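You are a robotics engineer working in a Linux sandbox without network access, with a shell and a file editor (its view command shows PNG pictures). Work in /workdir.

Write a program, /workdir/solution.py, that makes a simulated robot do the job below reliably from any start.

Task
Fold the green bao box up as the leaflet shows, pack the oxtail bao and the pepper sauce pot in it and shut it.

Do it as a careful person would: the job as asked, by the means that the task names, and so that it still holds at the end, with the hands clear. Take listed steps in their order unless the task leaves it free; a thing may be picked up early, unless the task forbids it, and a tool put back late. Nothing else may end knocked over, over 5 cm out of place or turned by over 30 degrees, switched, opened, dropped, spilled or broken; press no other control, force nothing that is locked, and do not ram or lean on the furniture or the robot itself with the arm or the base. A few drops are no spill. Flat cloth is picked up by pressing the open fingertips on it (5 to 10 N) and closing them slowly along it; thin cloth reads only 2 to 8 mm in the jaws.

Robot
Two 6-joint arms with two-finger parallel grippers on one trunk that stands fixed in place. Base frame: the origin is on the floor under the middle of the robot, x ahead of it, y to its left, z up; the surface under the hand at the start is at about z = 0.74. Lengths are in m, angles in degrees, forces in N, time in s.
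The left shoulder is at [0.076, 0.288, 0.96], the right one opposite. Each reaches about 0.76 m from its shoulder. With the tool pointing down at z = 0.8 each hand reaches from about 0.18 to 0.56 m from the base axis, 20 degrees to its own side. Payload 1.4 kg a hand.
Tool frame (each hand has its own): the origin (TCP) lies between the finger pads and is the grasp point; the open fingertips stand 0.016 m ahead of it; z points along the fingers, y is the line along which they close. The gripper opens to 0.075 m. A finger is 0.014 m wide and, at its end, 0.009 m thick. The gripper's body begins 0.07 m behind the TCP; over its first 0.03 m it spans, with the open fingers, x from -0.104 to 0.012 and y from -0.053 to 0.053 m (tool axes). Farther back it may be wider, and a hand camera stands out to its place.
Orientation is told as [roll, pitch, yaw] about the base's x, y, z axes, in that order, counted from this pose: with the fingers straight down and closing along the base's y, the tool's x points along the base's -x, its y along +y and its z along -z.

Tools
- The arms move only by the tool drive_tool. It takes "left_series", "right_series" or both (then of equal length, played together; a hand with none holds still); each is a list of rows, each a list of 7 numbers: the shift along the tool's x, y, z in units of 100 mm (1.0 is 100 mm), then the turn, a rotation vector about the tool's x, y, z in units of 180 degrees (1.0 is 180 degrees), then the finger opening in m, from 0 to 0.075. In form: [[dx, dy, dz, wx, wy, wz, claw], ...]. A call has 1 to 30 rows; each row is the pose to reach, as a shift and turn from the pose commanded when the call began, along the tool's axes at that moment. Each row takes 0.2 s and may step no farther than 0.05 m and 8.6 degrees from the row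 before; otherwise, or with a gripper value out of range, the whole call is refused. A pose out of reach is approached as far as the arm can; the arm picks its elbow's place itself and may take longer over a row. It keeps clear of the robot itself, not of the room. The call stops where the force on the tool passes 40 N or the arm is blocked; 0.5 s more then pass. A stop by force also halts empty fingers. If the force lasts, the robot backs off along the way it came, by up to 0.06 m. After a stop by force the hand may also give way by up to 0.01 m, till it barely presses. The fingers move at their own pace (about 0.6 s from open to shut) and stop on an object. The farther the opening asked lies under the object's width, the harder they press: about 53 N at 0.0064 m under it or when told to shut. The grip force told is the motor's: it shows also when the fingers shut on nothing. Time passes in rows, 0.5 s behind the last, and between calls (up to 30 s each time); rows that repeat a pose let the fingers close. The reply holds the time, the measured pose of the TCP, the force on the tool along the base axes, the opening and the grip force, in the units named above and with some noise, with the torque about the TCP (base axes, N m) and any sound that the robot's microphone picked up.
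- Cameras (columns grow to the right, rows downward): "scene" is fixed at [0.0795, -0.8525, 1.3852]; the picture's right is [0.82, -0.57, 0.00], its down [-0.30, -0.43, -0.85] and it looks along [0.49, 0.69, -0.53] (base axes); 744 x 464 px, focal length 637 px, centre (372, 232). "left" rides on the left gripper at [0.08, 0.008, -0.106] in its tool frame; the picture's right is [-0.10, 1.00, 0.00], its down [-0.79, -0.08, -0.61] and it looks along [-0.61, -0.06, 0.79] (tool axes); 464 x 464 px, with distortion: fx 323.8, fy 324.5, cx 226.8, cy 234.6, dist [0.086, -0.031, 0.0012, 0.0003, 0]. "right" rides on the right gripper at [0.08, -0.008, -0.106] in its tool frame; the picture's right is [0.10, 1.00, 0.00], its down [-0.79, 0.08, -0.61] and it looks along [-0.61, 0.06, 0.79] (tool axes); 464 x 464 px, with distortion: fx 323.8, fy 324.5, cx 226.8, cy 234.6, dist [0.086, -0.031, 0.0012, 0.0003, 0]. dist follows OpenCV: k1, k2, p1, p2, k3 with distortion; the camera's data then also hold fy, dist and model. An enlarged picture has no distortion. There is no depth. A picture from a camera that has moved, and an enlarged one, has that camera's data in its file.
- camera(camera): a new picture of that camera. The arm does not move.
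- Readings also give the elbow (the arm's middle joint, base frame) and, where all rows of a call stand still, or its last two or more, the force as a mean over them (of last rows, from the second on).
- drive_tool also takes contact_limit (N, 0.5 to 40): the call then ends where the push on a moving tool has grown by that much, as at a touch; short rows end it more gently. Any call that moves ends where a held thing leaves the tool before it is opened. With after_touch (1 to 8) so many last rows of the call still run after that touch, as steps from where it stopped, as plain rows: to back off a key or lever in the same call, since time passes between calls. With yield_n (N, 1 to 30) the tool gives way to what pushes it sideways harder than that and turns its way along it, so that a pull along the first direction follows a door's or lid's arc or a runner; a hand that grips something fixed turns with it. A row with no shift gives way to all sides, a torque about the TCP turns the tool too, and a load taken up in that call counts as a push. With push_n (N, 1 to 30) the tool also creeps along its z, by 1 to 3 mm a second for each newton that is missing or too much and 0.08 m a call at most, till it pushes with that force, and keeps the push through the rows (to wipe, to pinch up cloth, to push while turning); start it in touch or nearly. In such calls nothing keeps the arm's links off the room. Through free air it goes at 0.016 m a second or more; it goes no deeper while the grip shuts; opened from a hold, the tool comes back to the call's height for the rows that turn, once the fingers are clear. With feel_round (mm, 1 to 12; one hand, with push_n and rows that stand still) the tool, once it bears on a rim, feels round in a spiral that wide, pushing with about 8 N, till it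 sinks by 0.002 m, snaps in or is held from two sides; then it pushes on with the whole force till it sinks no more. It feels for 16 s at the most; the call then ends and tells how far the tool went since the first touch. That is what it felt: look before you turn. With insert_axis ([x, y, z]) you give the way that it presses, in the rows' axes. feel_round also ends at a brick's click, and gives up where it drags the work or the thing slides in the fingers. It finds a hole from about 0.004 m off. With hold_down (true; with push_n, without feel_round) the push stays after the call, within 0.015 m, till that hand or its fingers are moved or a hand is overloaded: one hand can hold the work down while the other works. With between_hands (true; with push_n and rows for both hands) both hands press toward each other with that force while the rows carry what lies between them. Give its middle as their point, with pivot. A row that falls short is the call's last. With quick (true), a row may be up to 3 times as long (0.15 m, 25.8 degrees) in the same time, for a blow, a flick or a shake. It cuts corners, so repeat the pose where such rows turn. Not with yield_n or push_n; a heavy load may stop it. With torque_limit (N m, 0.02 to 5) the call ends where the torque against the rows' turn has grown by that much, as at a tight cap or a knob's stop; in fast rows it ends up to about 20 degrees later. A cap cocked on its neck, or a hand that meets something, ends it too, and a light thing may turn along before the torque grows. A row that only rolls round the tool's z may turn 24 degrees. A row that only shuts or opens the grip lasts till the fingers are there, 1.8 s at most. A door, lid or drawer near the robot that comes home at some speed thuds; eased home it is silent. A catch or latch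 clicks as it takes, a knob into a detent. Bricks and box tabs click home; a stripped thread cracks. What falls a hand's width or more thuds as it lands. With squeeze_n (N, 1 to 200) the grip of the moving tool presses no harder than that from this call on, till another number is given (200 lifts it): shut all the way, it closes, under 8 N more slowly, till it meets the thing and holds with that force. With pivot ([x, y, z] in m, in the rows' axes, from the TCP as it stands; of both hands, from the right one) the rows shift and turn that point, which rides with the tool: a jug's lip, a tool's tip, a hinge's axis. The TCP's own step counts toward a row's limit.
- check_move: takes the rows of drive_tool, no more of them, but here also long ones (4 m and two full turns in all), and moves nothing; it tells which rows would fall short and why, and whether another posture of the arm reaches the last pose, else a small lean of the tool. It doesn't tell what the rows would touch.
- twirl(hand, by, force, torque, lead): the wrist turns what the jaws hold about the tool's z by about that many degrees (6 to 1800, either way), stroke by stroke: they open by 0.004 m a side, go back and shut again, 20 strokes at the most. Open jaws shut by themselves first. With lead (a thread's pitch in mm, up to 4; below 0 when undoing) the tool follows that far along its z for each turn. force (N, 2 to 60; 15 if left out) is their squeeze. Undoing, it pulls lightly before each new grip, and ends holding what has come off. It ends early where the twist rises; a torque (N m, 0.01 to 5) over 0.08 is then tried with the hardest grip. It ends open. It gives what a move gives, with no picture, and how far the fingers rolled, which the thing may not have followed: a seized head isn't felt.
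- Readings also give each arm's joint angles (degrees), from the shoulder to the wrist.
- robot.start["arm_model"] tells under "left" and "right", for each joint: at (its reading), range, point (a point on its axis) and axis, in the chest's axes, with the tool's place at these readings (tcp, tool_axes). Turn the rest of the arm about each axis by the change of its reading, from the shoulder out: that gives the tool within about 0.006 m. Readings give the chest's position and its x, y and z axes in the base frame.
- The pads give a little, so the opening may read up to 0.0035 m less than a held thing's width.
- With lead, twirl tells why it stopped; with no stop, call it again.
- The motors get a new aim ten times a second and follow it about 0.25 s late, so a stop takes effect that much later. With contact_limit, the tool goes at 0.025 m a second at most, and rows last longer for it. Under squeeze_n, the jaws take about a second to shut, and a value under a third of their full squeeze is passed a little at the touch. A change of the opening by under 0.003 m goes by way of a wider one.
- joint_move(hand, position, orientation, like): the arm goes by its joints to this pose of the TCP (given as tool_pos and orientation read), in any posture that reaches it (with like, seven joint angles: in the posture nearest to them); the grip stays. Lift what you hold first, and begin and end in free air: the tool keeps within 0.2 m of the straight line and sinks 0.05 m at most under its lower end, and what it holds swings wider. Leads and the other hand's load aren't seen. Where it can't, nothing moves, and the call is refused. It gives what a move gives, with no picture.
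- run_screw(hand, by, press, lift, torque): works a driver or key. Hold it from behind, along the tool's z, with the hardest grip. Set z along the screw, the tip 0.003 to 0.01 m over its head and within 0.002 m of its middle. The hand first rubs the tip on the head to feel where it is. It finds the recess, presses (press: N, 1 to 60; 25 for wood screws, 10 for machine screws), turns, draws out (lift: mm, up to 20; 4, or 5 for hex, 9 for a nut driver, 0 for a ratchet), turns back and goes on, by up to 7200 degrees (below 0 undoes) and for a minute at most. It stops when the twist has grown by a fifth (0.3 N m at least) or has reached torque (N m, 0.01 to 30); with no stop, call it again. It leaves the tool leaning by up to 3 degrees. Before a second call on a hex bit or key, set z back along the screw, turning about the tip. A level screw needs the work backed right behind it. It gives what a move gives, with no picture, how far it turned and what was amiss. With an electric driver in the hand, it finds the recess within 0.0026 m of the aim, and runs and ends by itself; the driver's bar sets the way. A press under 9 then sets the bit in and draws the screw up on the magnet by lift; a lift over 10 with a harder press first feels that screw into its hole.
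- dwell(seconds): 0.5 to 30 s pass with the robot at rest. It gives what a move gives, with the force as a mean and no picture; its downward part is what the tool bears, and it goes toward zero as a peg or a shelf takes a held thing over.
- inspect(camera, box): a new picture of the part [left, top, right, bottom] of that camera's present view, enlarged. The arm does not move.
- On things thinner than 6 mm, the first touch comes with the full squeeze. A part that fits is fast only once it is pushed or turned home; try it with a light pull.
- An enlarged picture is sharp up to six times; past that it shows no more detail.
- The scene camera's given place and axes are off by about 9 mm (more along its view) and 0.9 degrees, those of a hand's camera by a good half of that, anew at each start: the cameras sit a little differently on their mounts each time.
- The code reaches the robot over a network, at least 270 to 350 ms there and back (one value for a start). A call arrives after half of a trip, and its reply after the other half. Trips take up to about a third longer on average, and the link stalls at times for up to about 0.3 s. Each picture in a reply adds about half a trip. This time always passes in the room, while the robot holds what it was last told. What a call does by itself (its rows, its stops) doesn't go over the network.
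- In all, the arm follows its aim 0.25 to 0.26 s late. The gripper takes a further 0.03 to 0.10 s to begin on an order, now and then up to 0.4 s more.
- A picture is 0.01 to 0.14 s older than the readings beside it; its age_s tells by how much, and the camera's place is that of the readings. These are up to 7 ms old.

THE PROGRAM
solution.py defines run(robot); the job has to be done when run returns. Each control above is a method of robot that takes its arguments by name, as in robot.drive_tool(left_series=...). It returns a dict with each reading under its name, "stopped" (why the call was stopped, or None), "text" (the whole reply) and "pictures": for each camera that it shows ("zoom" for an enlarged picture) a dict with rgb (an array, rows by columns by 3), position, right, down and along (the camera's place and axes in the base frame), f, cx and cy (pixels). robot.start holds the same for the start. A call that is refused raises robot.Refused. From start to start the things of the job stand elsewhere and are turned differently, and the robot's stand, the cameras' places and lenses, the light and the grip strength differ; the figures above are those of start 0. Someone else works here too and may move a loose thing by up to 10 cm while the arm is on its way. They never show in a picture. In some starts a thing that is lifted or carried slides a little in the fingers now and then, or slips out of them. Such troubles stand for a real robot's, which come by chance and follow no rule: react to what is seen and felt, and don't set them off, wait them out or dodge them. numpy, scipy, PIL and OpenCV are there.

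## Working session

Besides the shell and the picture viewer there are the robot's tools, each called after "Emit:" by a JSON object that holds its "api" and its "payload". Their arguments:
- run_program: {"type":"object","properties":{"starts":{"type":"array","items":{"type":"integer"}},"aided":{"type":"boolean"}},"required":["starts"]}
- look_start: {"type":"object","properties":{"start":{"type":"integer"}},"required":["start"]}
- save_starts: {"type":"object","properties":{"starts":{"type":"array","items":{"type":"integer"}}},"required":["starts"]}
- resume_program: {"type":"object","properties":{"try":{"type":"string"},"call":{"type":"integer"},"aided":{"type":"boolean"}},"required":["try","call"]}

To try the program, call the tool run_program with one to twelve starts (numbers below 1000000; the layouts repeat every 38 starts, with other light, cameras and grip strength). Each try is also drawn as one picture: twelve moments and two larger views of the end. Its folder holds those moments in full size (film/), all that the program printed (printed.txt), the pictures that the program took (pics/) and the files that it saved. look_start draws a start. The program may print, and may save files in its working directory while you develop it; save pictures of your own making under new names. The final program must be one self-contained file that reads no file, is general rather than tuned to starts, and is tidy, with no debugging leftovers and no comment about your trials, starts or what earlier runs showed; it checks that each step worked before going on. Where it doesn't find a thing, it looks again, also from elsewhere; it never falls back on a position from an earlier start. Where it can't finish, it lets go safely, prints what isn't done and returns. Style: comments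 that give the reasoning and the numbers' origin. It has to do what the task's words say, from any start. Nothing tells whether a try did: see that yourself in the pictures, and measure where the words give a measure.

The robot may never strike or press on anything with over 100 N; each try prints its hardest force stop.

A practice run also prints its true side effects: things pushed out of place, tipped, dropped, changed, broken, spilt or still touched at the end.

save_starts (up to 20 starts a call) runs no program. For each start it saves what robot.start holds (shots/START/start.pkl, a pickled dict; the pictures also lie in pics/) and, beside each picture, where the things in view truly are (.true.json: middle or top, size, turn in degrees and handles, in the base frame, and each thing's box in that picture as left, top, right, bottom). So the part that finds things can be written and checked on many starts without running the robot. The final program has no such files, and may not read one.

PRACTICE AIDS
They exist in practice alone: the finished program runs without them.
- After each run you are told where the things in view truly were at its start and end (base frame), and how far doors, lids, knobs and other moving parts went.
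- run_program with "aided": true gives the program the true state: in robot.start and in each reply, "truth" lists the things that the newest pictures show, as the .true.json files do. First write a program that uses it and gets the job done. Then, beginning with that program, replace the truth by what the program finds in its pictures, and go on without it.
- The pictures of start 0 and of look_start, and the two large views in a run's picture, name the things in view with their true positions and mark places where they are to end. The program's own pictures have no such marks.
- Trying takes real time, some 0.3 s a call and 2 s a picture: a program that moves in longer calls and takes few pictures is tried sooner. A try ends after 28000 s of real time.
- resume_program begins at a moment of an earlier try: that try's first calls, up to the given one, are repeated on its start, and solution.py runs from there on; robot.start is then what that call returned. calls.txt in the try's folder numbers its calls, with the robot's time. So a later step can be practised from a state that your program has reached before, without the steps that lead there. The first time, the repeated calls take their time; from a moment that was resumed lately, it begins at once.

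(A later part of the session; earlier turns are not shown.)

```bash
cd /workdir && cat new/h_place.py new/m_run.py new/k_items.py; cat te.py tv.py tshow.py
```

```text
# ---------------------------------------------------------------- doing, checking and repeating

# The back wall is folded with the lid turned to the left, clear of the leaflet and in the left wrist's
# range. All else is done square to the robot, as near as the trunk lets a leaning hand come.
BACK_PLACE, MAIN_PLACE = lying(0.378, 0.015, 15), lying(0.405, 0, 0)


def attempt(rig, step, *arguments):
    """Run a step, bring both hands home however it ends, and look at the result."""
    try:
        step(rig, *arguments)
        home(rig)
    except Stopped:
        retreat(rig)
    see(rig)


def in_place(rig, slack=1.0):
    dx, dy = rig.box[:2, 3] - rig.place[:2, 3]
    return max(abs(dx) / 0.008, abs(dy) / 0.015, abs(heading(rig.box) - heading(rig.place)) / 3) < slack


def bring_to_place(rig, slack=1.0):
    for _ in range(8):
        if in_place(rig, slack) or rig.folds["lid"] > 15:       # a lid that is partly down bars the front wall
            return
        flaps_flat = max(rig.folds[side + " outer"] + rig.folds[side + " inner"] for side in SIDES) < 25
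        attempt(rig, drag if flaps_flat else slide)
        slack = min(slack, 1.3)
    if not in_place(rig, 2):
        raise Failure("the box could not be moved to where the hands reach it")


def repeat(rig, what, done, step, *arguments, tries=4):
    """Attempt a step until a look shows it done; the box is put back first if it has strayed."""
    for _ in range(tries):
        if not done():
            bring_to_place(rig, 2)
            attempt(rig, step, *arguments)
    if not done():
        raise Failure(what)


# ---------------------------------------------------------------- moving the box

def next_stroke(rig):
    """Where one drag is to bring the blank. The leaflet stands at the far right, so a lid that points
    to the right is swung round farther to the left."""
    turn, goal = heading(rig.box), rig.place
    if turn < -8 and rig.folds["back"] < 20:
        goal = lying(0.36, 0.12, min(turn + (30 if rig.box[1, 3] > 0.07 else 10), 10))
    return lying(*goal[:2, 3], turn + np.clip(heading(goal) - turn, -30, 30))


def finger_spot(rig, arm, goal):
    """The point of the flat card, farthest to the hand's side, that stays over the table and in reach."""
    flat = [number for number, name in enumerate(NAMES)
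            if rig.folds["back"] + rig.folds["left wing"] < 10 or name.endswith(("inner", "top", "outer"))]
    cells = np.argwhere(~grown(~np.isin(RASTER, flat), 22)[::5, ::5])
    spots = np.c_[cells * 0.005 - 0.32, np.zeros(len(cells))]
    ends = np.array([apply(T, spots) for T in (rig.box, goal)])
    stretch = np.linalg.norm((ends - arm.points[1])[..., :2], axis=2).max(0)
    awkward = np.maximum(0.33 - ends[..., 0].min(0), 0) + np.maximum(stretch - 0.44, 0)
    return spots[np.argmax(arm.sign * ends[..., 1].mean(0) - 10 * awkward - 0.1 * np.abs(spots[:, 0]))]


def drag(rig, force=9):
    """Slide the blank under a fingertip of each hand; one alone could not turn it."""
    goal = blend(rig.box, next_stroke(rig), 1.25)       # the card creeps back under the fingers
    spots = {arm: finger_spot(rig, arm, goal) for arm in rig.arms}

    def aim(arm, point, height=0.0, push=(0, 0, 0)):
        return Aim(hand_at(arm, point + height * UP, (0, -5, 5)), 0.0, push)

    def tips():
        return {arm: np.r_[apply(arm.pose, [0, 0, TIP])[:2], rig.box[2, 3]] for arm in spots}

    here = {arm: apply(rig.box, spot) for arm, spot in spots.items()}
    rig.settle({arm: [aim(arm, p, 0.1), aim(arm, p, 0.012)] for arm, p in here.items()}, squeeze_n=FULL)
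    rig.move({arm: [aim(arm, p), aim(arm, p, 0, -force * UP)] for arm, p in here.items()}, step=0.008, hold=1)
    ends = {arm: apply(goal @ inv(rig.box), p) for arm, p in tips().items()}
    for friction in (0.5, 0.55, 0.65, 0.75):
        here = tips()
        way = {arm: np.linalg.norm(ends[arm] - p) for arm, p in here.items()}
        if max(way.values()) < 0.006:
            break
        push = {arm: force * (friction * (ends[arm] - p) / max(way[arm], 0.006) - UP) for arm, p in here.items()}
        rig.move({arm: [aim(arm, p, 0, push[arm]), aim(arm, ends[arm], 0, push[arm])] for arm, p in here.items()},
                 step=0.01, hold=1)
    rig.box = blend(rig.box, goal, 0.8)
    rig.move({arm: [aim(arm, p, 0, -2 * UP), aim(arm, p, 0.012), aim(arm, p, 0.1)] for arm, p in tips().items()})


def on_front_wall(rig, arm, angle, grip, back=0.0, force=0, y=0.063):
    """The aim that has the front wall's upper part between the fingers, drawn back along them."""
    spot = apply(panel_frames({"front": angle})["front"], [-0.111, arm.sign * y, 0])
    R = ry(angle - 90) @ hand_axes(arm, 90, -37, 0)
    return Aim(rig.box @ pose(R, spot - back * R[:, 2]), grip, -force * UP, (0, 0, 0))


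def grip_front(rig, arm, force, y=0.063):
    angle = rig.folds["front"]
    rig.settle({arm: [on_front_wall(rig, arm, angle, 0.035, back, y=y) for back in (0.09, 0.045)]}, squeeze_n=FULL)
    rig.move({arm: on_front_wall(rig, arm, angle, 0.035, y=y)}, step=0.015)
    rig.move({arm: on_front_wall(rig, arm, angle, 0.0, y=y)}, hold=3)
    check_pinch(arm)
    rig.move({arm: on_front_wall(rig, arm, angle, 0.0, 0, force, y)}, step=0.012)


def release_front(rig, arm, angle, y=0.063):
    rig.move({arm: [on_front_wall(rig, arm, angle, grip, back, y=y)
                    for grip, back in [(0, 0)] + [(0.035, 0)] * 3 + [(0.035, 0.09)]]})


def check_pinch(arm):
    if arm.width < 0.0005:       # card reads about 1.1 mm, empty fingers 0.2 at the most
        raise Stopped("the fingers missed the card")


def slide(rig):
    """Slide the standing box by its front wall."""
    arm = rig.right if rig.box[1, 3] < 0.03 else rig.left
    grip_front(rig, arm, 1, 0.045)
    rig.box = rig.place
    rig.move({arm: on_front_wall(rig, arm, rig.folds["front"], 0.0, 0, 1, 0.045)}, step=0.008, hold=2)
    release_front(rig, arm, rig.folds["front"], 0.045)
# ---------------------------------------------------------------- the job

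def prepare(rig, items):
    """Calibrate roughly, clear the table, lay the blank ready, and calibrate again where the work is."""
    surveys = survey(rig)
    for item in items:
        park(rig, item)
    home(rig)
    see(rig)
    rig.place = BACK_PLACE
    bring_to_place(rig)
    survey(rig, surveys)
    home(rig)


def fold_back_wall(rig, items):
    see(rig)
    repeat(rig, "the back wall could not be lifted",
           lambda: rig.folds["back"] > 35 and rig.folds["left wing"] < 8, raise_back, tries=6)
    repeat(rig, "the back wall does not stand", lambda: rig.folds["back"] > 77, overfold_back)


def fold_front_wall(rig, items):
    rig.place = MAIN_PLACE
    bring_to_place(rig)
    repeat(rig, "the front wall does not stand", lambda: rig.folds["front"] > 78, overfold_front, tries=6)


def fold_all_ears(rig, items):
    for arm in (rig.right, rig.left):
        repeat(rig, f"the {arm.side} ears are not in",
               lambda: min(rig.folds[f"{arm.side} {wall} ear"] for wall in ("back", "front")) >= EAR_IN,
               fold_ears, arm, tries=3)


def fold_sides(rig, items):
    for arm in rig.arms:
        repeat(rig, f"the {arm.side} side wall is not locked",
               lambda: arm.side in rig.locked and rig.folds[arm.side + " outer"] > 80, fold_side, arm)


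def pack_items(rig, items):
    for item in items:
        bring_to_place(rig, 2)
        pack(rig, item)
        see(rig)


def fold_wings(rig, items):
    for arm in rig.arms:
        repeat(rig, f"the lid's {arm.side} wing is not in",
               lambda: rig.folds[arm.side + " wing"] >= WING_IN and rig.folds["tuck"] >= TUCK_BENT,
               fold_lid_flaps, arm, tries=3)


def close_box(rig, items):
    repeat(rig, "the lid does not stay shut", lambda: rig.folds["back"] + rig.folds["lid"] > 172, shut_lid)


STAGES = [("get ready", prepare), ("fold the back wall up", fold_back_wall),
          ("fold the front wall up", fold_front_wall), ("fold the ears in", fold_all_ears),
          ("fold and lock the side walls", fold_sides), ("pack the bao and the pot", pack_items),
          ("fold the lid's wings and tuck", fold_wings), ("shut the lid", close_box)]


def things_to_pack(rig):
    return [Item("bao", rig.left, 0.053, (0.040, 0.023), 0.034, (2, 1, -1), (0.40, 0.50), (-0.004, 0.031)),
            Item("sauce pot", rig.right, 0.050, (0.018, 0.018), 0.033, (1, -0.5, -0.5), (0.37, -0.41), (-0.004, -0.046))]


def run(robot):
    rig = Rig(robot)
    items = things_to_pack(rig)
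    for number, (_, stage) in enumerate(STAGES):
        try:
            stage(rig, items)
        except (Failure, robot.Refused) as failure:
            print(f"Stopped: {failure}. Not done: {'; '.join(name for name, _ in STAGES[number:])}.")
            try:
                retreat(rig)
            except (Failure, robot.Refused):
                print("The hands could not be drawn clear.")
            return
    print("The box is folded, packed and shut.")
# ---------------------------------------------------------------- the bao and the pot

class Item:
    """A thing to be packed. It is known by the oval at its top: half axes, height and the tint inside."""

    def __init__(self, name, arm, width, half_axes, height, tint, parking, berth):
        self.name, self.arm, self.width = name, arm, width
        self.half_axes, self.height, self.tint = half_axes, height, np.array(tint, np.float32)
        self.round = half_axes[0] == half_axes[1]
        self.parking = np.r_[parking, TABLE]      # clear of all that card and hands sweep
        self.berth = np.r_[berth, 0]              # its place in the box
        self.place = None


SURE = 0.6         # the share of an item's oval that has to show


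def sight(rig, view, item, middle, reach):
    place, share = find_item(view, item, np.array(middle[:2]) - reach, np.array(middle[:2]) + reach)
    if share > SURE:
        item.place = place
    return share > SURE


def look_for(rig, item):
    """Find an item on its hand's side of the table: with the scene camera, else with the hand's."""
    arm = item.arm
    middle, reach = (0.43, arm.sign * 0.25), np.array([0.34, 0.33])
    if sight(rig, rig.look_down(), item, middle, reach):
        return
    for y, yaw in ((0.36, 0), (0.3, -60), (0.16, 0), (0.36, 110)):
        rig.swing({arm: lookout(arm, y, yaw)})
        if sight(rig, rig.look(arm), item, middle, reach):
            return
    raise Failure(f"the {item.name} was not found")


def over(item, point, angles, height, grip=None):
    height += 0.03 * abs(np.sin(np.radians(angles[2])))       # a rolled hand has one finger lower
    return Aim(hand_at(item.arm, np.r_[point[:2], TABLE + height], angles), grip)


def grasp_angles(rig, item, goal, ends):
    """The hand's angles at the item and at its goal: across the item, in reach, and leaning little.

    `ends` are the yaws that it may have at the goal, each with a roll if that matters there.
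    """
    arm, point = item.arm, item.place[:3, 3]
    across = range(-90, 91, 30) if item.round else (-arm.sign * heading(item.place)) % 180 - np.array([0, 180])
    options = [((yaw, pitch, roll), (last, pitch, last_roll or roll)) for yaw in across for last, last_roll in ends
               for pitch in range(-42, 31, 12) for roll in (0, -12, 12, 24)]
    options.sort(key=lambda o: abs(o[0][1] + 18) + 2 * abs(o[0][2]) + 0.1 * abs(o[0][0] - o[1][0]))
    for start, end in options:
        poses = [over(item, *key).target for key in (
            (point, start, 0.13), (point, start, 0.01), (goal, end, 0.1), (goal, end, 0.01))]
        if all(arm.margin(T) > 6 for T in poses) and rig.reaches(arm, poses):
            return start, end
    raise Failure(f"the {item.name} is out of reach")


def pick_up(rig, item, goal, ends):
    """Close in on an item until two looks agree, and lift it a little; gives the hand's angles at the goal."""
    arm = item.arm
    for height in (0.13, 0.075, 0.075, 0.075):
        point, (start, end) = item.place[:3, 3], grasp_angles(rig, item, goal, ends)
        rig.swing({arm: over(item, point, start, height).target})
        if not sight(rig, rig.look(arm), item, point, 0.15):
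            raise Stopped("the item is no longer there")
        if height < 0.1 and np.linalg.norm(item.place[:3, 3] - point) < 0.008:
            break
    point = item.place[:3, 3]
    rig.move({arm: [over(item, point, start, 0.06), over(item, point, start, 0.010)]}, step=0.015, hold=1)
    rig.move({arm: over(item, point, start, 0.010, 0.0)}, hold=6, squeeze_n=10)      # both are soft and light
    if abs(arm.width - item.width) > 0.009:
        raise Stopped("the fingers missed the item")
    rig.move({arm: over(item, point, start, 0.028)}, step=0.012, carrying=True)
    return end


def put_down(rig, item, point, angles, width, height=0.010):
    arm = item.arm
    if arm.width < item.width - 0.012:
        raise Stopped("the item has slipped out")
    rig.move({arm: over(item, point, angles, height)}, step=0.012, hold=1, carrying=True)
    rig.move({arm: over(item, point, angles, height, width)}, hold=3, squeeze_n=FULL)
    rig.move({arm: over(item, point, angles, 0.11)})
    item.place = pose(rz(-arm.sign * angles[0]), np.r_[point[:2], TABLE])


def park(rig, item):
    """Carry an item, just over the table, out of the way of the folding."""
    arm = item.arm
    for _ in range(5):
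        look_for(rig, item)
        if np.linalg.norm(item.place[:3, 3] - item.parking) < 0.025:
            return
        try:
            angles = pick_up(rig, item, item.parking, [(60, None), (30, None), (0, None)])
            rig.move({arm: over(item, item.parking, angles, 0.028)}, step=0.02, carrying=True)
            put_down(rig, item, item.parking, angles, OPEN)
            if sight(rig, rig.look(arm), item, item.parking, 0.06):
                return home(rig, arm)
        except Stopped:
            retreat(rig)
    raise Failure(f"the {item.name} could not be moved out of the way")


def is_packed(rig, item):
    """Look into the box from the item's side."""
    arm, berth = item.arm, apply(rig.box, item.berth)
    rig.settle({arm: over(item, berth, (90 - arm.sign * heading(rig.box), -5, -8), 0.14, OPEN)})
    there = sight(rig, rig.look(arm), item, rig.box[:3, 3], 0.13)
    home(rig, arm)
    return there and (np.abs(apply(inv(rig.box), item.place[:3, 3])[:2]) < (0.04, 0.068)).all()


def pack(rig, item):
    """Carry an item low up to the box, then over the side wall and down; the wrist leans off the lid."""
    arm = item.arm
    for _ in range(5):
        try:
            if item.place is None:
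                look_for(rig, item)
            berth, edge = apply(rig.box, [item.berth, (-0.012, arm.sign * 0.2, 0)])
            angles = pick_up(rig, item, berth, [(90 - arm.sign * heading(rig.box), -8)])
            rig.move({arm: [over(item, edge, angles, 0.028), over(item, edge, angles, 0.098)]},
                     step=0.025, carrying=True)
            rig.settle({arm: over(item, berth, angles, 0.098)}, step=0.025, carrying=True)
            put_down(rig, item, berth, angles, item.width + 0.010, 0.012)
        except Stopped:
            retreat(rig)
        if is_packed(rig, item):
            return
        item.place = None
        see(rig)
    raise Failure(f"the {item.name} is not packed")
"""Evaluate the tracker on saved looks: te.py pattern [every] [part/parts]"""
import sys,os
os.environ['OMP_NUM_THREADS']=os.environ['OPENBLAS_NUM_THREADS']='1'
from tv import *
cv2.setNumThreads(1)
def short(n): return ''.join(w[0] for w in n.split()) if n not in ('lid', 'tuck', 'back', 'front') else n
def one(f,noscene=False):
    d=load(f); V=[v for v in d['V'] if v.play!=0.02]
    if noscene: V=V[:-1]
    t=time.process_time(); box,folds,q=track(V,d['box'],d['seen'],d['expected']); t=time.process_time()-t
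    s,st=to_state(box,folds),to_state(d['true_box'],d['true_folds']); e=s-st
    bad=' '.join('%s=%.0f(%.0f)%s'%(short(n),s[SLOT[n]],st[SLOT[n]],'' if n in d['fresh'] else '?') for n in FREE if abs(e[SLOT[n]])>3.5)
    return '%s %-18s v%d %.1fs q%.2f  %5.1f %5.1f %4.1f  %s'%(f[5:-4].replace('start','').replace('see_',''),d['step'][:18],len(V),t,q,*e[:3],bad),e,q
if __name__=='__main__':
    fs=sorted(f for p in sys.argv[1].split(',') for f in glob.glob('runs/'+p+'.pkl'))[::int(sys.argv[2]) if sys.argv[2:] else 1]
    from multiprocessing import Pool
    with Pool(2) as p:
        E=[]
        for line,e,q in p.imap(one,fs):
            if np.abs(e[3:]).max()>5 or np.abs(e[:2]).max()>3.5 or abs(e[2])>1 or q<0.65: print(line,flush=True)
            E.append(e)
    E=np.abs(E); print('median',np.median(E,0).round(1)); print('95%',np.percentile(E,95,0).round(1))
"""Helpers to look at see_*.pkl with the model drawn in."""
from lib import *
import os
G=load_new('a','b','c','d','e','g'); globals().update({k:v for k,v in G.items() if not k.startswith('__')})
def unpack(v):
    p,cam,hulls,play=v; p=dict(p); p['rgb']=cv2.imdecode(p['rgb'],1)
    return View(p,cam,hulls,play)
def load(f):
    d=pickle.load(open(f,'rb')); d['V']=[unpack(v) for v in d['views']]; return d
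def draw(view,box,folds,colour=(255,0,255),im=None,scale=1,blocked=True):
    if im is None:
        im=np.clip(view.rgb,0,255).astype(np.uint8)[...,::-1].copy()
        if blocked: im[view.blocked&~grown(~view.blocked,0)&grown(~view.blocked,1)]=(0,200,255)
        if scale!=1: im=cv2.resize(im,None,fx=scale,fy=scale,interpolation=cv2.INTER_CUBIC)
    if box is None: return im
    fr=panel_frames(folds)
    for n in NAMES:
        P=apply(box@fr[n],PANELS[n][3]); uv=(view.pixels(P)+0.5)*scale-0.5
        cv2.polylines(im,[np.round(uv*8).astype(np.int32)],True,colour,1,cv2.LINE_AA,3)
    return im
def fit_to(im,h): return cv2.resize(im,(int(im.shape[1]*h/im.shape[0]),h),interpolation=cv2.INTER_AREA)
def row(d,box=None,folds=None,h=464,w=1650):
    r=np.hstack([fit_to(draw(v,box,folds),h) for v in d['V']])[:,:w]
    return np.pad(r,((0,0),(0,w-r.shape[1]),(0,0)))
def save(im):
    if os.path.exists('v/a.png'): os.remove('v/a.png')
    cv2.imwrite('v/a.png',im)
import sys
from tv import *
from te import short
def edges_im(e,shape,colour,im):
    _,uv,n,w=e.rims(shape)
    for p in uv: cv2.circle(im,tuple(np.round(p*8).astype(int)),6,colour,-1,cv2.LINE_AA,3)
    return im
rows=[]
for name in sys.argv[1:]:
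    r,k=name.split('/'); f='runs/%s_start%s/see_%s.pkl'%(*r.split('_'),k)
    d=load(f); V=[v for v in d['V'] if v.play!=0.02]
    box,folds,q=track(V,d['box'],d['seen'],d['expected'])
    E=[Evidence(v,box) for v in V]; s=to_state(box,folds); st=to_state(box,d['true_folds'])
    print(name,'scores got',[round(e.score(Shape(s))) for e in E],'true',[round(e.score(Shape(st))) for e in E],' '.join('%s=%.0f(%.0f)'%(short(n),s[SLOT[n]],st[SLOT[n]]) for n in FREE if abs((s-st)[SLOT[n]])>4), 'expected',{short(n):round(v) for n,v in d['expected'].items() if abs(v-d['seen'][n])>1})
    ims=[]
    for e in E:
        im=draw(e.view,None,None); edges_im(e,Shape(st),(255,255,0),im); edges_im(e,Shape(s),(255,0,255),im); ims.append(im)
    r=np.hstack(ims); rows.append(np.pad(r,((0,0),(0,1672-r.shape[1]),(0,0))) if r.shape[1]<1672 else r[:,:1672])
w=max(np.flatnonzero(r.any((0,2))).max() for r in rows)
save(np.vstack(rows)[:,:w])
```

```bash
cd /workdir && cat new/i_walls.py new/j_sides.py new/l_lid.py
```

```text
# ---------------------------------------------------------------- front and back walls
# Points on panels are given where they lie on the flat blank.

def hold(rig, arm, x, y, width, angles, high=0.1):
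    """Press on the card with 20 N, half of what stops a move; gives the way back up."""
    def aim(z, force=0):
        return touch(rig, arm, [x, y, z], -UP, angles, -force * UP, width)

    rig.settle({arm: [aim(high), aim(0.012)]}, squeeze_n=FULL)
    rig.move({arm: [aim(-0.003), aim(0.001, 20)]}, step=0.01, hold=1)
    return [aim(0.001), aim(0.012), aim(high)]


def hook(rig, arm, hinge, out, length, top, angles, force):
    """Catch a flat flap's edge on a fingertip's corner and carry it up round its crease.

    `hinge` is a point of the crease and `out` the way from there to the edge. The finger lands on the
    table just beyond the edge and pushes toward the crease; the edge stays caught by that push.
    """
    out = np.array(out, float)

    def aim(angle, radius=length, z=0.0, push=0, down=0):
        along = out * np.cos(np.radians(angle)) + UP * np.sin(np.radians(angle))
        return touch(rig, arm, hinge + along * radius + UP * z, -out - UP, angles,
                     -unit(along + out) * push - UP * down)

    rig.move({arm: aim(0, length + 0.003, 0.09)})
    for beyond in length + np.array([0.003, 0.006, 0.002, 0.009]):
        rig.settle({arm: [aim(0, beyond, 0.04), aim(0, beyond, 0.007)]}, squeeze_n=FULL)
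        rig.move({arm: [aim(0, beyond, -0.001), aim(0, beyond, -0.001, 0, 4)]}, step=0.005, hold=1)
        rig.move({arm: aim(0, length, -0.001, force + 2, 4)}, step=0.008, hold=1)
        rig.move({arm: [aim(angle, push=force) for angle in (6, 12)]}, hold=1)
        if abs((apply(inv(rig.box) @ arm.pose, aim(0).at) - hinge) @ out - length) < 0.014:
            break
        rig.move({arm: pose(None, 0.02 * UP) @ arm.pose})       # it rode over the edge
    else:
        raise Stopped("the edge was not caught")
    rig.move({arm: [aim(angle, push=force) for angle in steps(12, top)[1:]]}, hold=1)
    rig.move({arm: [aim(top, length + 0.015), aim(top * 0.6, length + 0.025)]}, hold=1)


def crack_wing(rig):
    """Bend the lid's left wing up a little, so that it can be pinched."""
    up = hold(rig, rig.right, 0.108, -0.02, 0.0, (90, -33, 0))
    hook(rig, rig.left, np.array([0.18, 0.0825, 0]), (0, 1, 0), 0.0583, 50, (0, -5, -5), 4)
    rig.folds["left wing"] = 24
    rig.move({rig.left: touch(rig, rig.left, [0.15, 0.18, 0.1], -UP, (0, -5, 0)), rig.right: up})


def raise_back(rig):
    """Lift lid and back wall by the wing, then bend the wing flat again: the sides need its room."""
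    if rig.folds["back"] < 35 and rig.folds["left wing"] < 15:
        return crack_wing(rig)
    arm, back, wing, lid = rig.left, rig.folds["back"], rig.folds["left wing"], rig.folds["lid"]

    def aim(back, wing, grip=None, out=0.048, twist=None):
        frame = panel_frames({"back": back, "lid": lid, "left wing": wing})["left wing"]
        if twist is None:          # keeps the wrist within its range as the lid comes up
            twist = np.interp(back, (0, 30, 60, 90, 115), (0, 5, 22, 42, 50))
        return Aim(rig.box @ frame @ pose(hand_axes(arm, twist, 0, 90), (0.186, 0.0825 + out, 0)), grip)

    up = hold(rig, rig.right, -0.04, -0.06, 0.0, (90, -38, -20))
    rig.settle({arm: [aim(back, max(45, wing + 10), 0.02, 0.11), aim(back, wing + 4, 0.02, 0.09)]})
    rig.move({arm: aim(back, wing + 7)}, step=0.012)
    rig.move({arm: aim(back, wing + 7, 0.0)}, hold=5, squeeze_n=35)
    check_pinch(arm)
    for key in ((30, 30), (60, 28), (90, 25), (115, 25)):
        if key[0] > back:
            rig.move({arm: aim(*key)}, step=0.015, hold=1)
    for *key, twist in ((90, 10, 48), (88, -15, 48), (86, -40, 48), (80, -6, 40), (60, 0, 28)):
        rig.move({arm: aim(*key, twist=twist)}, step=0.015, hold=1)
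    rig.move({arm: aim(60, 0, 0.03, twist=28)}, hold=2, squeeze_n=FULL)
    rig.move({arm: aim(60, 5, out=0.1, twist=28)})
    rig.folds.update({"back": 50, "left wing": -3})
    rig.move({rig.right: up})


# The back wall's angle -> the finger's distance from the crease, and the hand's angles.
BACK_KEYS = [(45, 0.085, 0, 0, 76), (65, 0.065, 10, 20, 62), (85, 0.058, 20, 15, 60),
             (100, 0.055, 25, 5, 60), (120, 0.052, 28, -5, 55), (145, 0.052, 25, -20, 45)]


def overfold_back(rig):
    """Push the back wall over until its ears meet the flaps; it then stays at about 84 degrees."""
    arm = rig.left

    def aim(angle, y=0.066, force=0.0):
        radius, *angles = keyed(BACK_KEYS, angle)
        return press(rig, arm, {"back": angle}, "back", (0.056 + radius, y), angles, force)

    first = min(rig.folds["back"], 75) - 10
    rig.move({arm: moved(rig, arm, aim(first, 0.175), 0.03, 0.03, 0)})
    up = hold(rig, rig.right, 0.0, -0.2, OPEN, (90, -38, 0))
    rig.settle({arm: aim(first, 0.175)})
    rig.move({arm: aim(first)})
    rig.move({arm: [aim(a, force=np.interp(a, (100, 152), (1, 7))) for a in steps(first, 152)]}, hold=25)
    rig.move({arm: [aim(angle) for angle in steps(152, 68)]})
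    rig.folds["back"] = 84
    rig.move({arm: aim(68, 0.19), rig.right: up})


def raise_front(rig):
    up = hold(rig, rig.left, -0.010, 0.03, 0.045, (90, -42, -4), 0.13)
    hook(rig, rig.right, np.array([-0.056, -0.04, 0]), (-1, 0, 0), 0.0663, 70, (90, -22, 6), 6)
    rig.folds["front"] = 38
    rig.move({rig.right: touch(rig, rig.right, [-0.125, -0.08, 0.09], -UP, (90, -22, 0))})
    rig.move({rig.left: up})


def overfold_front(rig):
    """As the back wall. The holder stands on the side flap, since the wall comes down over the floor."""
    if rig.folds["front"] < 24:
        return raise_front(rig)
    arm = rig.right

    def aim(angle, force=0.0):
        angles = (90, -15, np.interp(angle, (15, 60, 150), (-15, -12, -8)))
        return press(rig, arm, {"front": angle}, "front", (-0.106, -0.04), angles, force)

    first = min(rig.folds["front"], 70) - 12
    up = hold(rig, rig.left, 0.0, 0.2, OPEN, (90, -38, 0), 0.13)
    rig.settle({arm: [touch(rig, arm, [-0.127, -0.05, z], [1, 0, 0], (90, -20, -5)) for z in (0.1, 0.02)]})
    rig.move({arm: [aim(a, np.interp(a, (100, 150), (1, 6))) for a in steps(first, 150)]}, hold=25)
    rig.move({arm: [aim(angle) for angle in steps(150, 68)]})
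    rig.folds["front"] = 85
    rig.move({arm: touch(rig, arm, [-0.1, -0.06, 0.12], -UP, (90, -15, 0)), rig.left: up})


# ---------------------------------------------------------------- ears

def on_ear(rig, arm, wall, lean, angle, height, radius, angles, force, **more):
    name = f"{arm.side} {wall} ear"
    point = ((0.056 + height) * (1 if wall == "back" else -1), arm.sign * (0.0886 + radius))
    return press(rig, arm, {wall: lean, name: angle}, name, point, angles, force, **more)


def fold_back_ear(rig, arm):
    """No one posture follows the ear all the way: a level hand starts it, a leaning one finishes it."""
    name, back = arm.side + " back ear", rig.folds["back"]

    def start(angle, force=0.0):
        angles = keyed([(0, 0, 0, 64), (90, 10, -4, 70)], angle)
        return on_ear(rig, arm, "back", back, angle, 0.032, 0.040, angles, force)

    def finish(angle, force=0.0):
        angles = keyed([(45, 90, -38, -18, 14), (110, 90, -36, -14, 10), (160, 90, -28, -20, 10)], angle)
        lean = np.interp(angle, (105, 160), (back, min(back, 62)))      # nothing holds the wall; it yields
        height = np.interp(angle, (60, 130), (0.034, 0.028))
        return on_ear(rig, arm, "back", lean, angle, height, 0.036, angles, force)

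    if rig.folds[name] < 42:
        rig.settle({arm: [moved(rig, arm, start(-20), 0, 0.07, 0.03), moved(rig, arm, start(-20), 0, 0.035, 0)]})
        rig.move({arm: start(-20)})
        rig.move({arm: [start(angle, 0.5) for angle in steps(-20, 92, 12)]}, hold=1)
        rig.folds[name] = 50
        rig.move({arm: [start(70), moved(rig, arm, start(45), 0, 0.02, 0),
                        moved(rig, arm, start(45), -0.01, 0.07, 0.03)]})
    rig.settle({arm: [moved(rig, arm, finish(25), -0.02, 0.06, 0.03), moved(rig, arm, finish(25), 0, 0.02, 0)]})
    for first, last in ((25, 110), (110, 160)):
        rig.move({arm: [finish(angle, 0.5) for angle in steps(first, last, 12)]}, hold=2)
    rig.move({arm: [finish(angle) for angle in steps(160, 70, 15)] + [moved(rig, arm, finish(70), -0.01, 0.05, 0.02)]})
    rig.folds.update({name: 88, "back": min(back, 62)})


def fold_front_ear(rig, arm):
    """The far finger sweeps the ear in; closing the hand takes it on toward the wall."""
    def aim(angle, force=0.0):
        width = np.interp(angle, (30, 75, 110, 145, 163), (0.0, 0.055, 0.050, 0.027, 0.012))
        return on_ear(rig, arm, "front", rig.folds["front"], angle, 0.032, np.interp(angle, (40, 90), (0.040, 0.033)),
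                      (90, -48, 0), force, width=width, finger=arm.sign)

    rig.settle({arm: [moved(rig, arm, aim(-18), 0.02, 0.06, 0.05), moved(rig, arm, aim(-18), 0, 0.04, 0)]})
    rig.move({arm: aim(-18)})
    for first, last in ((-18, 110), (110, 163)):
        rig.move({arm: [aim(angle, 0.5) for angle in steps(first, last, 12)]}, hold=2)
    rig.move({arm: [aim(angle) for angle in steps(163, 80, 15)] + [moved(rig, arm, aim(80), 0, 0.05, 0.04)]})
    rig.folds[arm.side + " front ear"] = 89


EAR_IN = 82        # an ear that stands out farther jams the side wall


def fold_ears(rig, arm):
    """Both ears of one side, the back one first, while the other hand holds the box by its front wall."""
    holder = rig.other(arm)
    grip_front(rig, holder, 18)
    see(rig)
    for wall, fold in (("back", fold_back_ear), ("front", fold_front_ear)):
        for _ in range(2):
            if rig.folds[f"{arm.side} {wall} ear"] < EAR_IN:
                fold(rig, arm)
                home(rig, arm)
                see(rig)
    rig.move({holder: on_front_wall(rig, holder, 93, 0.0, 0, 8)}, hold=2)      # leaves the wall upright
    rig.folds["front"] = 85
    release_front(rig, holder, 90)
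# ---------------------------------------------------------------- side walls

# The inner finger's way with the inner wall, over the ears and down: outward, height, opening, pitch, roll.
ROLL_PATH = [(0.230, 0.050, 0, -20, 25), (0.180, 0.040, 0, -20, 30), (0.151, 0.061, 0, -35, 25),
             (0.127, 0.078, 0.02, -40, 25), (0.098, 0.086, 0.04, -40, 25), (0.071, 0.084, 0.042, -40, 22),
             (0.046, 0.076, 0.044, -40, 15), (0.042, 0.055, 0.044, -40, 8), (0.046, 0.032, 0.040, -40, 3)]
# A wall that has been rolled before keeps its curl and is pushed up by the outer finger instead, while
# the inner one passes over it: the wall's angle, distance from its crease, opening, the hand's lean.
AGAIN_PATH = [(22, 0.13, OPEN, 50), (30, 0.055, OPEN, 55), (50, 0.05, OPEN, 50), (70, 0.05, OPEN, 40),
              (90, 0.05, 0.052, 32)]


def rolling(rig, arm, *keys):
    return [touch(rig, arm, [0.008, arm.sign * y, z], [0, -arm.sign, 0], (0, pitch, roll),
                  width=width, finger=-arm.sign) for y, z, width, pitch, roll in keys]


def behind_outer(rig, arm, angle, radius, width, lean):
    name = arm.side + " outer"
    point = apply(panel_frames({name: angle})[name], [0.008, arm.sign * (0.0907 + radius), -CARD / 2])
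    R = rx(-arm.sign * lean) @ hand_axes(arm, 0, -40, 0)
    return Aim(rig.box @ pose(R, point - R @ [0, arm.sign * width / 2, TIP]), width)


def over_ears(rig, arm, z, width, force=0, x=0.012):
    """The aim that has the fingers astride both ears of a side, or its finished wall."""
    return Aim(rig.box @ hand_at(arm, (x, arm.sign * 0.0886, z), (0, -37, 0)), width, -force * UP, (HALF, 0, TIP))


def leave_ears(rig, arm):
    rig.move({arm: [over_ears(rig, arm, *key) for key in (
        (0.012, 0.012), (0.025, 0.05), (0.025, 0.05), (0.08, 0.05, 0, -0.005), (0.12, 0.05, 0, -0.03))]},
        squeeze_n=FULL)


def raise_side(rig, arm):
    """Bend the inner wall up, pinch it, and stand the flap upright once, while the ears can still give way."""
    names = [arm.side + part for part in (" outer", " top", " inner")]
    first, top, inner = (rig.folds[name] for name in names)
    if first + top + inner < 20:
        hook(rig, arm, np.array([0, arm.sign * 0.160, 0]), (0, arm.sign, 0), 0.0674, 75, (0, -5, -6), 4)
        rig.folds.update(zip(names, (0, 7, 26)))
        return rig.move({arm: rolling(rig, arm, (0.24, 0.09, 0.0, -20, 25))})

    def aim(outer, grip=None, out=0.052):
        bent = min(inner + 5, max(103, first + top + inner + 5) - outer - top)      # keeps off the other hand
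        frame = panel_frames(dict(zip(names, (outer, top, bent))))[names[2]]
        twist = np.interp(outer + top + inner, (30, 90), (-10, -36))                # and off the lid
        return Aim(rig.box @ frame @ pose(hand_axes(arm, twist, 0, 90), (-0.01, arm.sign * (0.1625 + out), 0)), grip)

    rig.settle({arm: [aim(first + 10, 0.03, 0.12), aim(first, 0.024, 0.095)]}, squeeze_n=FULL)
    rig.move({arm: aim(first)}, step=0.012)
    rig.move({arm: aim(first, 0.0)}, hold=5, squeeze_n=35)
    check_pinch(arm)
    rig.move({arm: [aim(angle) for angle in steps(first, 88)]}, step=0.015, hold=4)
    rig.move({arm: [aim(angle) for angle in steps(88, 50, 15)]})
    rig.move({arm: [aim(50, 0.03)] * 4 + [aim(50, out=0.1)]}, squeeze_n=FULL)
    rig.folds[names[0]] = 38


def erect_back(rig, arm, holder):
    """Push the back wall upright while the holder shuts on its ears, which locks both walls.

    The inner wall can't close over the ears of a wall that leans out by more than 6 degrees, and
    catches on the lid's wing if it leans in.
    """
    def aim(angle, y=0.088, force=0):
        return press(rig, arm, {"back": angle}, "lid", (0.156, arm.sign * y), (-6, 0, 68), push=(-force, 0, 0))

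    first = min(rig.folds["back"], 70) - 12
    rig.settle({arm: [aim(80, 0.19), aim(first, 0.17)]})
    rig.move({arm: [aim(first)] + [aim(angle, force=1) for angle in steps(first, 86)]}, hold=1)
    rig.move({holder: over_ears(rig, holder, 0.005, 0.0, 15)}, hold=3)
    rig.folds["back"] = 87
    rig.move({arm: [aim(72), aim(72, 0.18)]})


def roll_side(rig, arm):
    """Roll the inner wall over the ears and down into the box."""
    if rig.folds[arm.side + " top"] + rig.folds[arm.side + " inner"] < 70:
        start, path = rolling(rig, arm, *ROLL_PATH[:2]), rolling(rig, arm, *ROLL_PATH[2:])
    else:
        aims = [behind_outer(rig, arm, *key) for key in AGAIN_PATH]
        start, path = aims[:2], aims[2:] + rolling(rig, arm, *ROLL_PATH[-2:])
    rig.settle({arm: start})
    rig.move({arm: path}, step=0.012, hold=1)
    if gap(arm.pose, path[-1].target)[0] > 0.02:
        raise Stopped("the side wall is stuck")


def lock_side(rig, arm):
    """Shut the fingers lightly on both walls, and press their top with the palm till both tabs click.

    The palm reaches the top only at a pitch near -48 degrees: steeper, the fingertips meet the floor,
    flatter, the camera meets the table. So the hand rocks about that pitch as it presses harder.
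    """
    def astride(width, z, force=0, y=0.092, pitch=-48, x=0.035):
        tip = (x, arm.sign * (y - max(width, 0.007) / 2), z)
        return Aim(rig.box @ hand_at(arm, tip, (0, pitch, 0)), width, -force * UP, (0, 0, -0.078))

    rig.move({arm: astride(0.040, 0.025, 0, 0.100, -40, 0.008)}, step=0.01)
    rig.move({arm: astride(0.024, 0.025, 0, 0.092, -40, 0.008)}, hold=2)
    rig.move({arm: astride(0.024, 0.016, 0, 0.1005)}, step=0.01, hold=1)
    for squeeze in (6, 20):        # the tabs may scrape over the floor on their way to the slots
        rig.move({arm: astride(0.0, 0.016)}, hold=9, squeeze_n=squeeze)
        if arm.width < 0.0085:
            break
    if not 0.004 < arm.width < 0.0085:       # both walls with the ears between them read 6.3 mm
        raise Stopped("the side wall does not close")
    rig.clicks = 0
    for force, pitch in ((20, -48), (27, -48), (28, -51), (28, -45), (32, -48), (36, -48)):
        if rig.clicks < 2 and arm.force < 33:
            rig.move({arm: astride(0.0, 0.012, force, pitch=pitch)}, step=0.008, hold=3, squeeze_n=6)
    if rig.clicks:
        rig.locked.add(arm.side)
    rig.move({arm: [astride(0.0, 0.014, 3), astride(0.03, 0.022, 0, 0.1035)]}, step=0.01, hold=2, squeeze_n=FULL)
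    rig.folds.update({arm.side + part: 90 for part in (" outer", " top", " inner")})
    rig.move({arm: [over_ears(rig, arm, *key) for key in (
        (0.03, 0.04), (0.08, 0.05, 0, -0.005), (0.12, 0.05, 0, -0.03))]})


def go_astride(rig, arm):
    rig.settle({arm: [over_ears(rig, arm, 0.12, 0.06, 0, -0.03), over_ears(rig, arm, 0.08, 0.06, 0, -0.005)]})
    rig.move({arm: over_ears(rig, arm, 0.025, 0.06)}, step=0.015)


def fold_side(rig, arm):
    """One side wall, while the other hand stands on the floor astride the ears of the other side."""
    holder, outer = rig.other(arm), arm.side + " outer"
    go_astride(rig, holder)
    rig.move({holder: over_ears(rig, holder, 0.015, 0.014)}, step=0.015, hold=2)
    rig.move({holder: [over_ears(rig, holder, 0.003, 0.014), over_ears(rig, holder, 0.005, 0.014, 15)]},
             step=0.01, hold=1)
    see(rig)
    for _ in range(3):
        if rig.folds[outer] < 28:
            raise_side(rig, arm)
            home(rig, arm)
            see(rig)
    if rig.folds[outer] >= 28:
        if holder.side in rig.locked:       # that side holds the back wall upright
            rig.move({holder: over_ears(rig, holder, 0.005, 0.0, 15)}, hold=3)
        else:
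            erect_back(rig, arm, holder)
            home(rig, arm)
        see(rig)
        if rig.folds[outer] > 80:           # the tabs sit in their slots, though not yet home
            go_astride(rig, arm)
        else:
            roll_side(rig, arm)
        lock_side(rig, arm)
        home(rig, arm)
    leave_ears(rig, holder)
# ---------------------------------------------------------------- the lid

def on_tuck(rig, arm, lid, tuck, slant, grip=None, deep=0.030, y=0.060):
    """The aim that has the tuck between the fingers, from the side and slanted toward its crease."""
    frame = panel_frames({"back": rig.folds["back"], "lid": lid, "tuck": tuck})["tuck"]
    along = -np.array([np.sin(np.radians(slant)), arm.sign * np.cos(np.radians(slant)), 0])
    across = -arm.sign * UP
    R = np.array([np.cross(across, along), across, along]).T
    return Aim(rig.box @ frame @ pose(R, (0.2324 + deep, arm.sign * y, 0)), grip)


def fold_wing(rig, arm):
    """As a front ear: one finger sweeps the wing in, and closing the hand takes it on toward the lid."""
    name = arm.side + " wing"

    def aim(angle):
        point = (0.179, arm.sign * (0.0825 + np.interp(angle, (40, 90), (0.044, 0.036))))
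        width = np.interp(angle, (30, 75, 110, 145, 163, 172), (0.0, 0.058, 0.054, 0.029, 0.012, 0.005))
        return press(rig, arm, {**rig.folds, name: angle}, name, point, (90, -72, 0), 0.5,
                     width=width, finger=-arm.sign)

    rig.settle({arm: [moved(rig, arm, aim(-22), -0.02, 0.07, 0.02), moved(rig, arm, aim(-22), 0, 0.05, 0)]},
               squeeze_n=FULL)
    rig.move({arm: aim(-22)})
    for first, last in ((-22, 100), (100, 165)):
        rig.move({arm: [aim(angle) for angle in steps(first, last, 12)]}, hold=4)
    rig.move({arm: [aim(angle) for angle in steps(165, 70, 15)] + [moved(rig, arm, aim(70), 0, 0.05, 0)]})
    rig.folds[name] = 90


WING_IN = 85       # a wing that stands out farther lands on the side wall
TUCK_BENT = 33


def fold_lid_flaps(rig, arm):
    """The other hand pinches the tuck and bends it, and so holds the lid while this one folds its wing."""
    holder, lid, tuck = rig.other(arm), rig.folds["lid"], rig.folds["tuck"]
    slant = 3 if tuck < TUCK_BENT else 15
    rig.settle({holder: [on_tuck(rig, holder, lid, tuck, slant + 30, 0.04, 0.06, 0.15),
                         on_tuck(rig, holder, lid, tuck, slant + 20, 0.04, 0.05, 0.105)]}, squeeze_n=FULL)
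    rig.move({holder: on_tuck(rig, holder, lid, tuck, slant)}, step=0.015, hold=1)
    rig.move({holder: on_tuck(rig, holder, lid, tuck, slant, 0.0)}, hold=5, squeeze_n=35)
    check_pinch(holder)
    if tuck < TUCK_BENT:       # to about half of the right angle; shutting the lid does the rest
        keys = [(0, 25), (0, 50), (-1, 70), (-2, 85), (-3, 98), (-3, 98), (-1, 70), (0, 46)]
        rig.move({holder: [on_tuck(rig, holder, lid + more, angle, slant) for more, angle in keys if angle > tuck]},
                 step=0.012, hold=1)
        tuck = rig.folds["tuck"] = 44
    leave = [on_tuck(rig, holder, lid, tuck, slant + more, 0.045, *spot) for more, *spot in (
        [0], [0], [0], [15, 0.045, 0.105], [25, 0.05, 0.15])]
    see(rig)
    for _ in range(2):
        if rig.folds[arm.side + " wing"] < WING_IN:
            fold_wing(rig, arm)
            home(rig, arm)
            see(rig)
    rig.move({holder: leave}, squeeze_n=FULL)


# Lid, tuck, and the front finger's distance from the tuck's crease. The tuck is squeezed well past the
# right angle, so that its edge comes down inside the front wall.
ROOF_KEYS = [(0, 60, 0.032), (0, 80, 0.032), (4, 100, 0.032), (18, 118, 0.032), (38, 125, 0.032),
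             (54, 125, 0.032), (66, 119, 0.032), (74, 110, 0.029), (82, 100, 0.024)]
ROOF_Y = 0.058      # leaves 3 cm between the grippers' bodies


def shut_lid(rig):
    """Take lid and tuck like a roof between the fingers, lower them together, and press the lid home.

    The box slides under 1 N. So the fingertips follow the card's own arcs, and two hands keep it square.
    """
    back, first_lid, first_tuck = (rig.folds[name] for name in ("back", "lid", "tuck"))

    def roof(arm, lid, tuck, deep=0.032):
        frames = panel_frames({"back": back, "lid": lid, "tuck": tuck})
        R = hand_axes(arm, 90, -42, 0, np.clip(lid + tuck / 2 - 90, 8, 30))       # along the roof's bisector
        across = R[:, 1] * np.sign(R[0, 1])
        clear = CARD / 2 + THICK * max(-across @ frames["tuck"][:3, 2], 0)       # for the finger's outer corner
        front = apply(frames["tuck"], [0.2324 + deep, arm.sign * ROOF_Y, -clear])
        inward = frames["lid"][:3, 2]
        width = (apply(frames["lid"], [0.2, 0, -CARD / 2]) - front) @ inward / min(across @ inward, -0.05)
        width = np.clip(width + np.interp(lid + tuck, (60, 104, 136), (0.02, 0.01, 0)), 0.02, OPEN)
        return Aim(rig.box @ pose(R, front + across * width / 2 - R @ [HALF, 0, TIP]), width,
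                   -np.interp(lid, (0, 40), (0, 0.4)) * UP)

    def on_lid(arm, lid, lean, force=0):
        return press(rig, arm, {"back": back, "lid": lid}, "lid", (0.203, arm.sign * ROOF_Y), (90, -42, 0, lean),
                     width=0.07, finger=arm.sign, push=-force * UP)

    def both(path, **options):
        rig.move({arm: path(arm) for arm in rig.arms}, **options)

    above = {arm: roof(arm, first_lid - 3, first_tuck - 10) for arm in rig.arms}
    rig.settle({arm: [moved(rig, arm, aim, -0.01, 0.12, 0.05), moved(rig, arm, aim, 0, 0, 0.04)]
                for arm, aim in above.items()}, squeeze_n=FULL)
    both(lambda arm: [above[arm], roof(arm, first_lid, first_tuck + 5)], step=0.01)
    for lid, tuck, deep in ROOF_KEYS:
        if tuck > first_tuck + 5 or lid > first_lid + 10:
            both(lambda arm: roof(arm, max(lid, first_lid), tuck, deep), step=0.01, hold=2)
    both(lambda arm: on_lid(arm, 82, 25, 1), step=0.01, hold=2)
    both(lambda arm: [on_lid(arm, 88, 12, 1), on_lid(arm, 96, -5, 2)], step=0.008, hold=2)
    rig.folds.update(lid=93, tuck=86)
    both(lambda arm: [on_lid(arm, 92, -5), moved(rig, arm, on_lid(arm, 88, 0), 0, 0, 0.06)])
```

```bash
cd /workdir && python3 tshow.py 080_14/146 080_14/310 080_5/318
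```

```text
080_14/146 scores got [17321, 14437, 20552] true [17210, 14600, 20603] lw=5(23) expected {'lw': 24}
080_14/310 scores got [8488, 12293] true [7903, 12682] lfe=4(88) lo=5(36) li=72(35) expected {'lo': 38}
080_5/318 scores got [9491, 12253] true [8947, 12894] lo=3(33) expected {'lo': 38}
```

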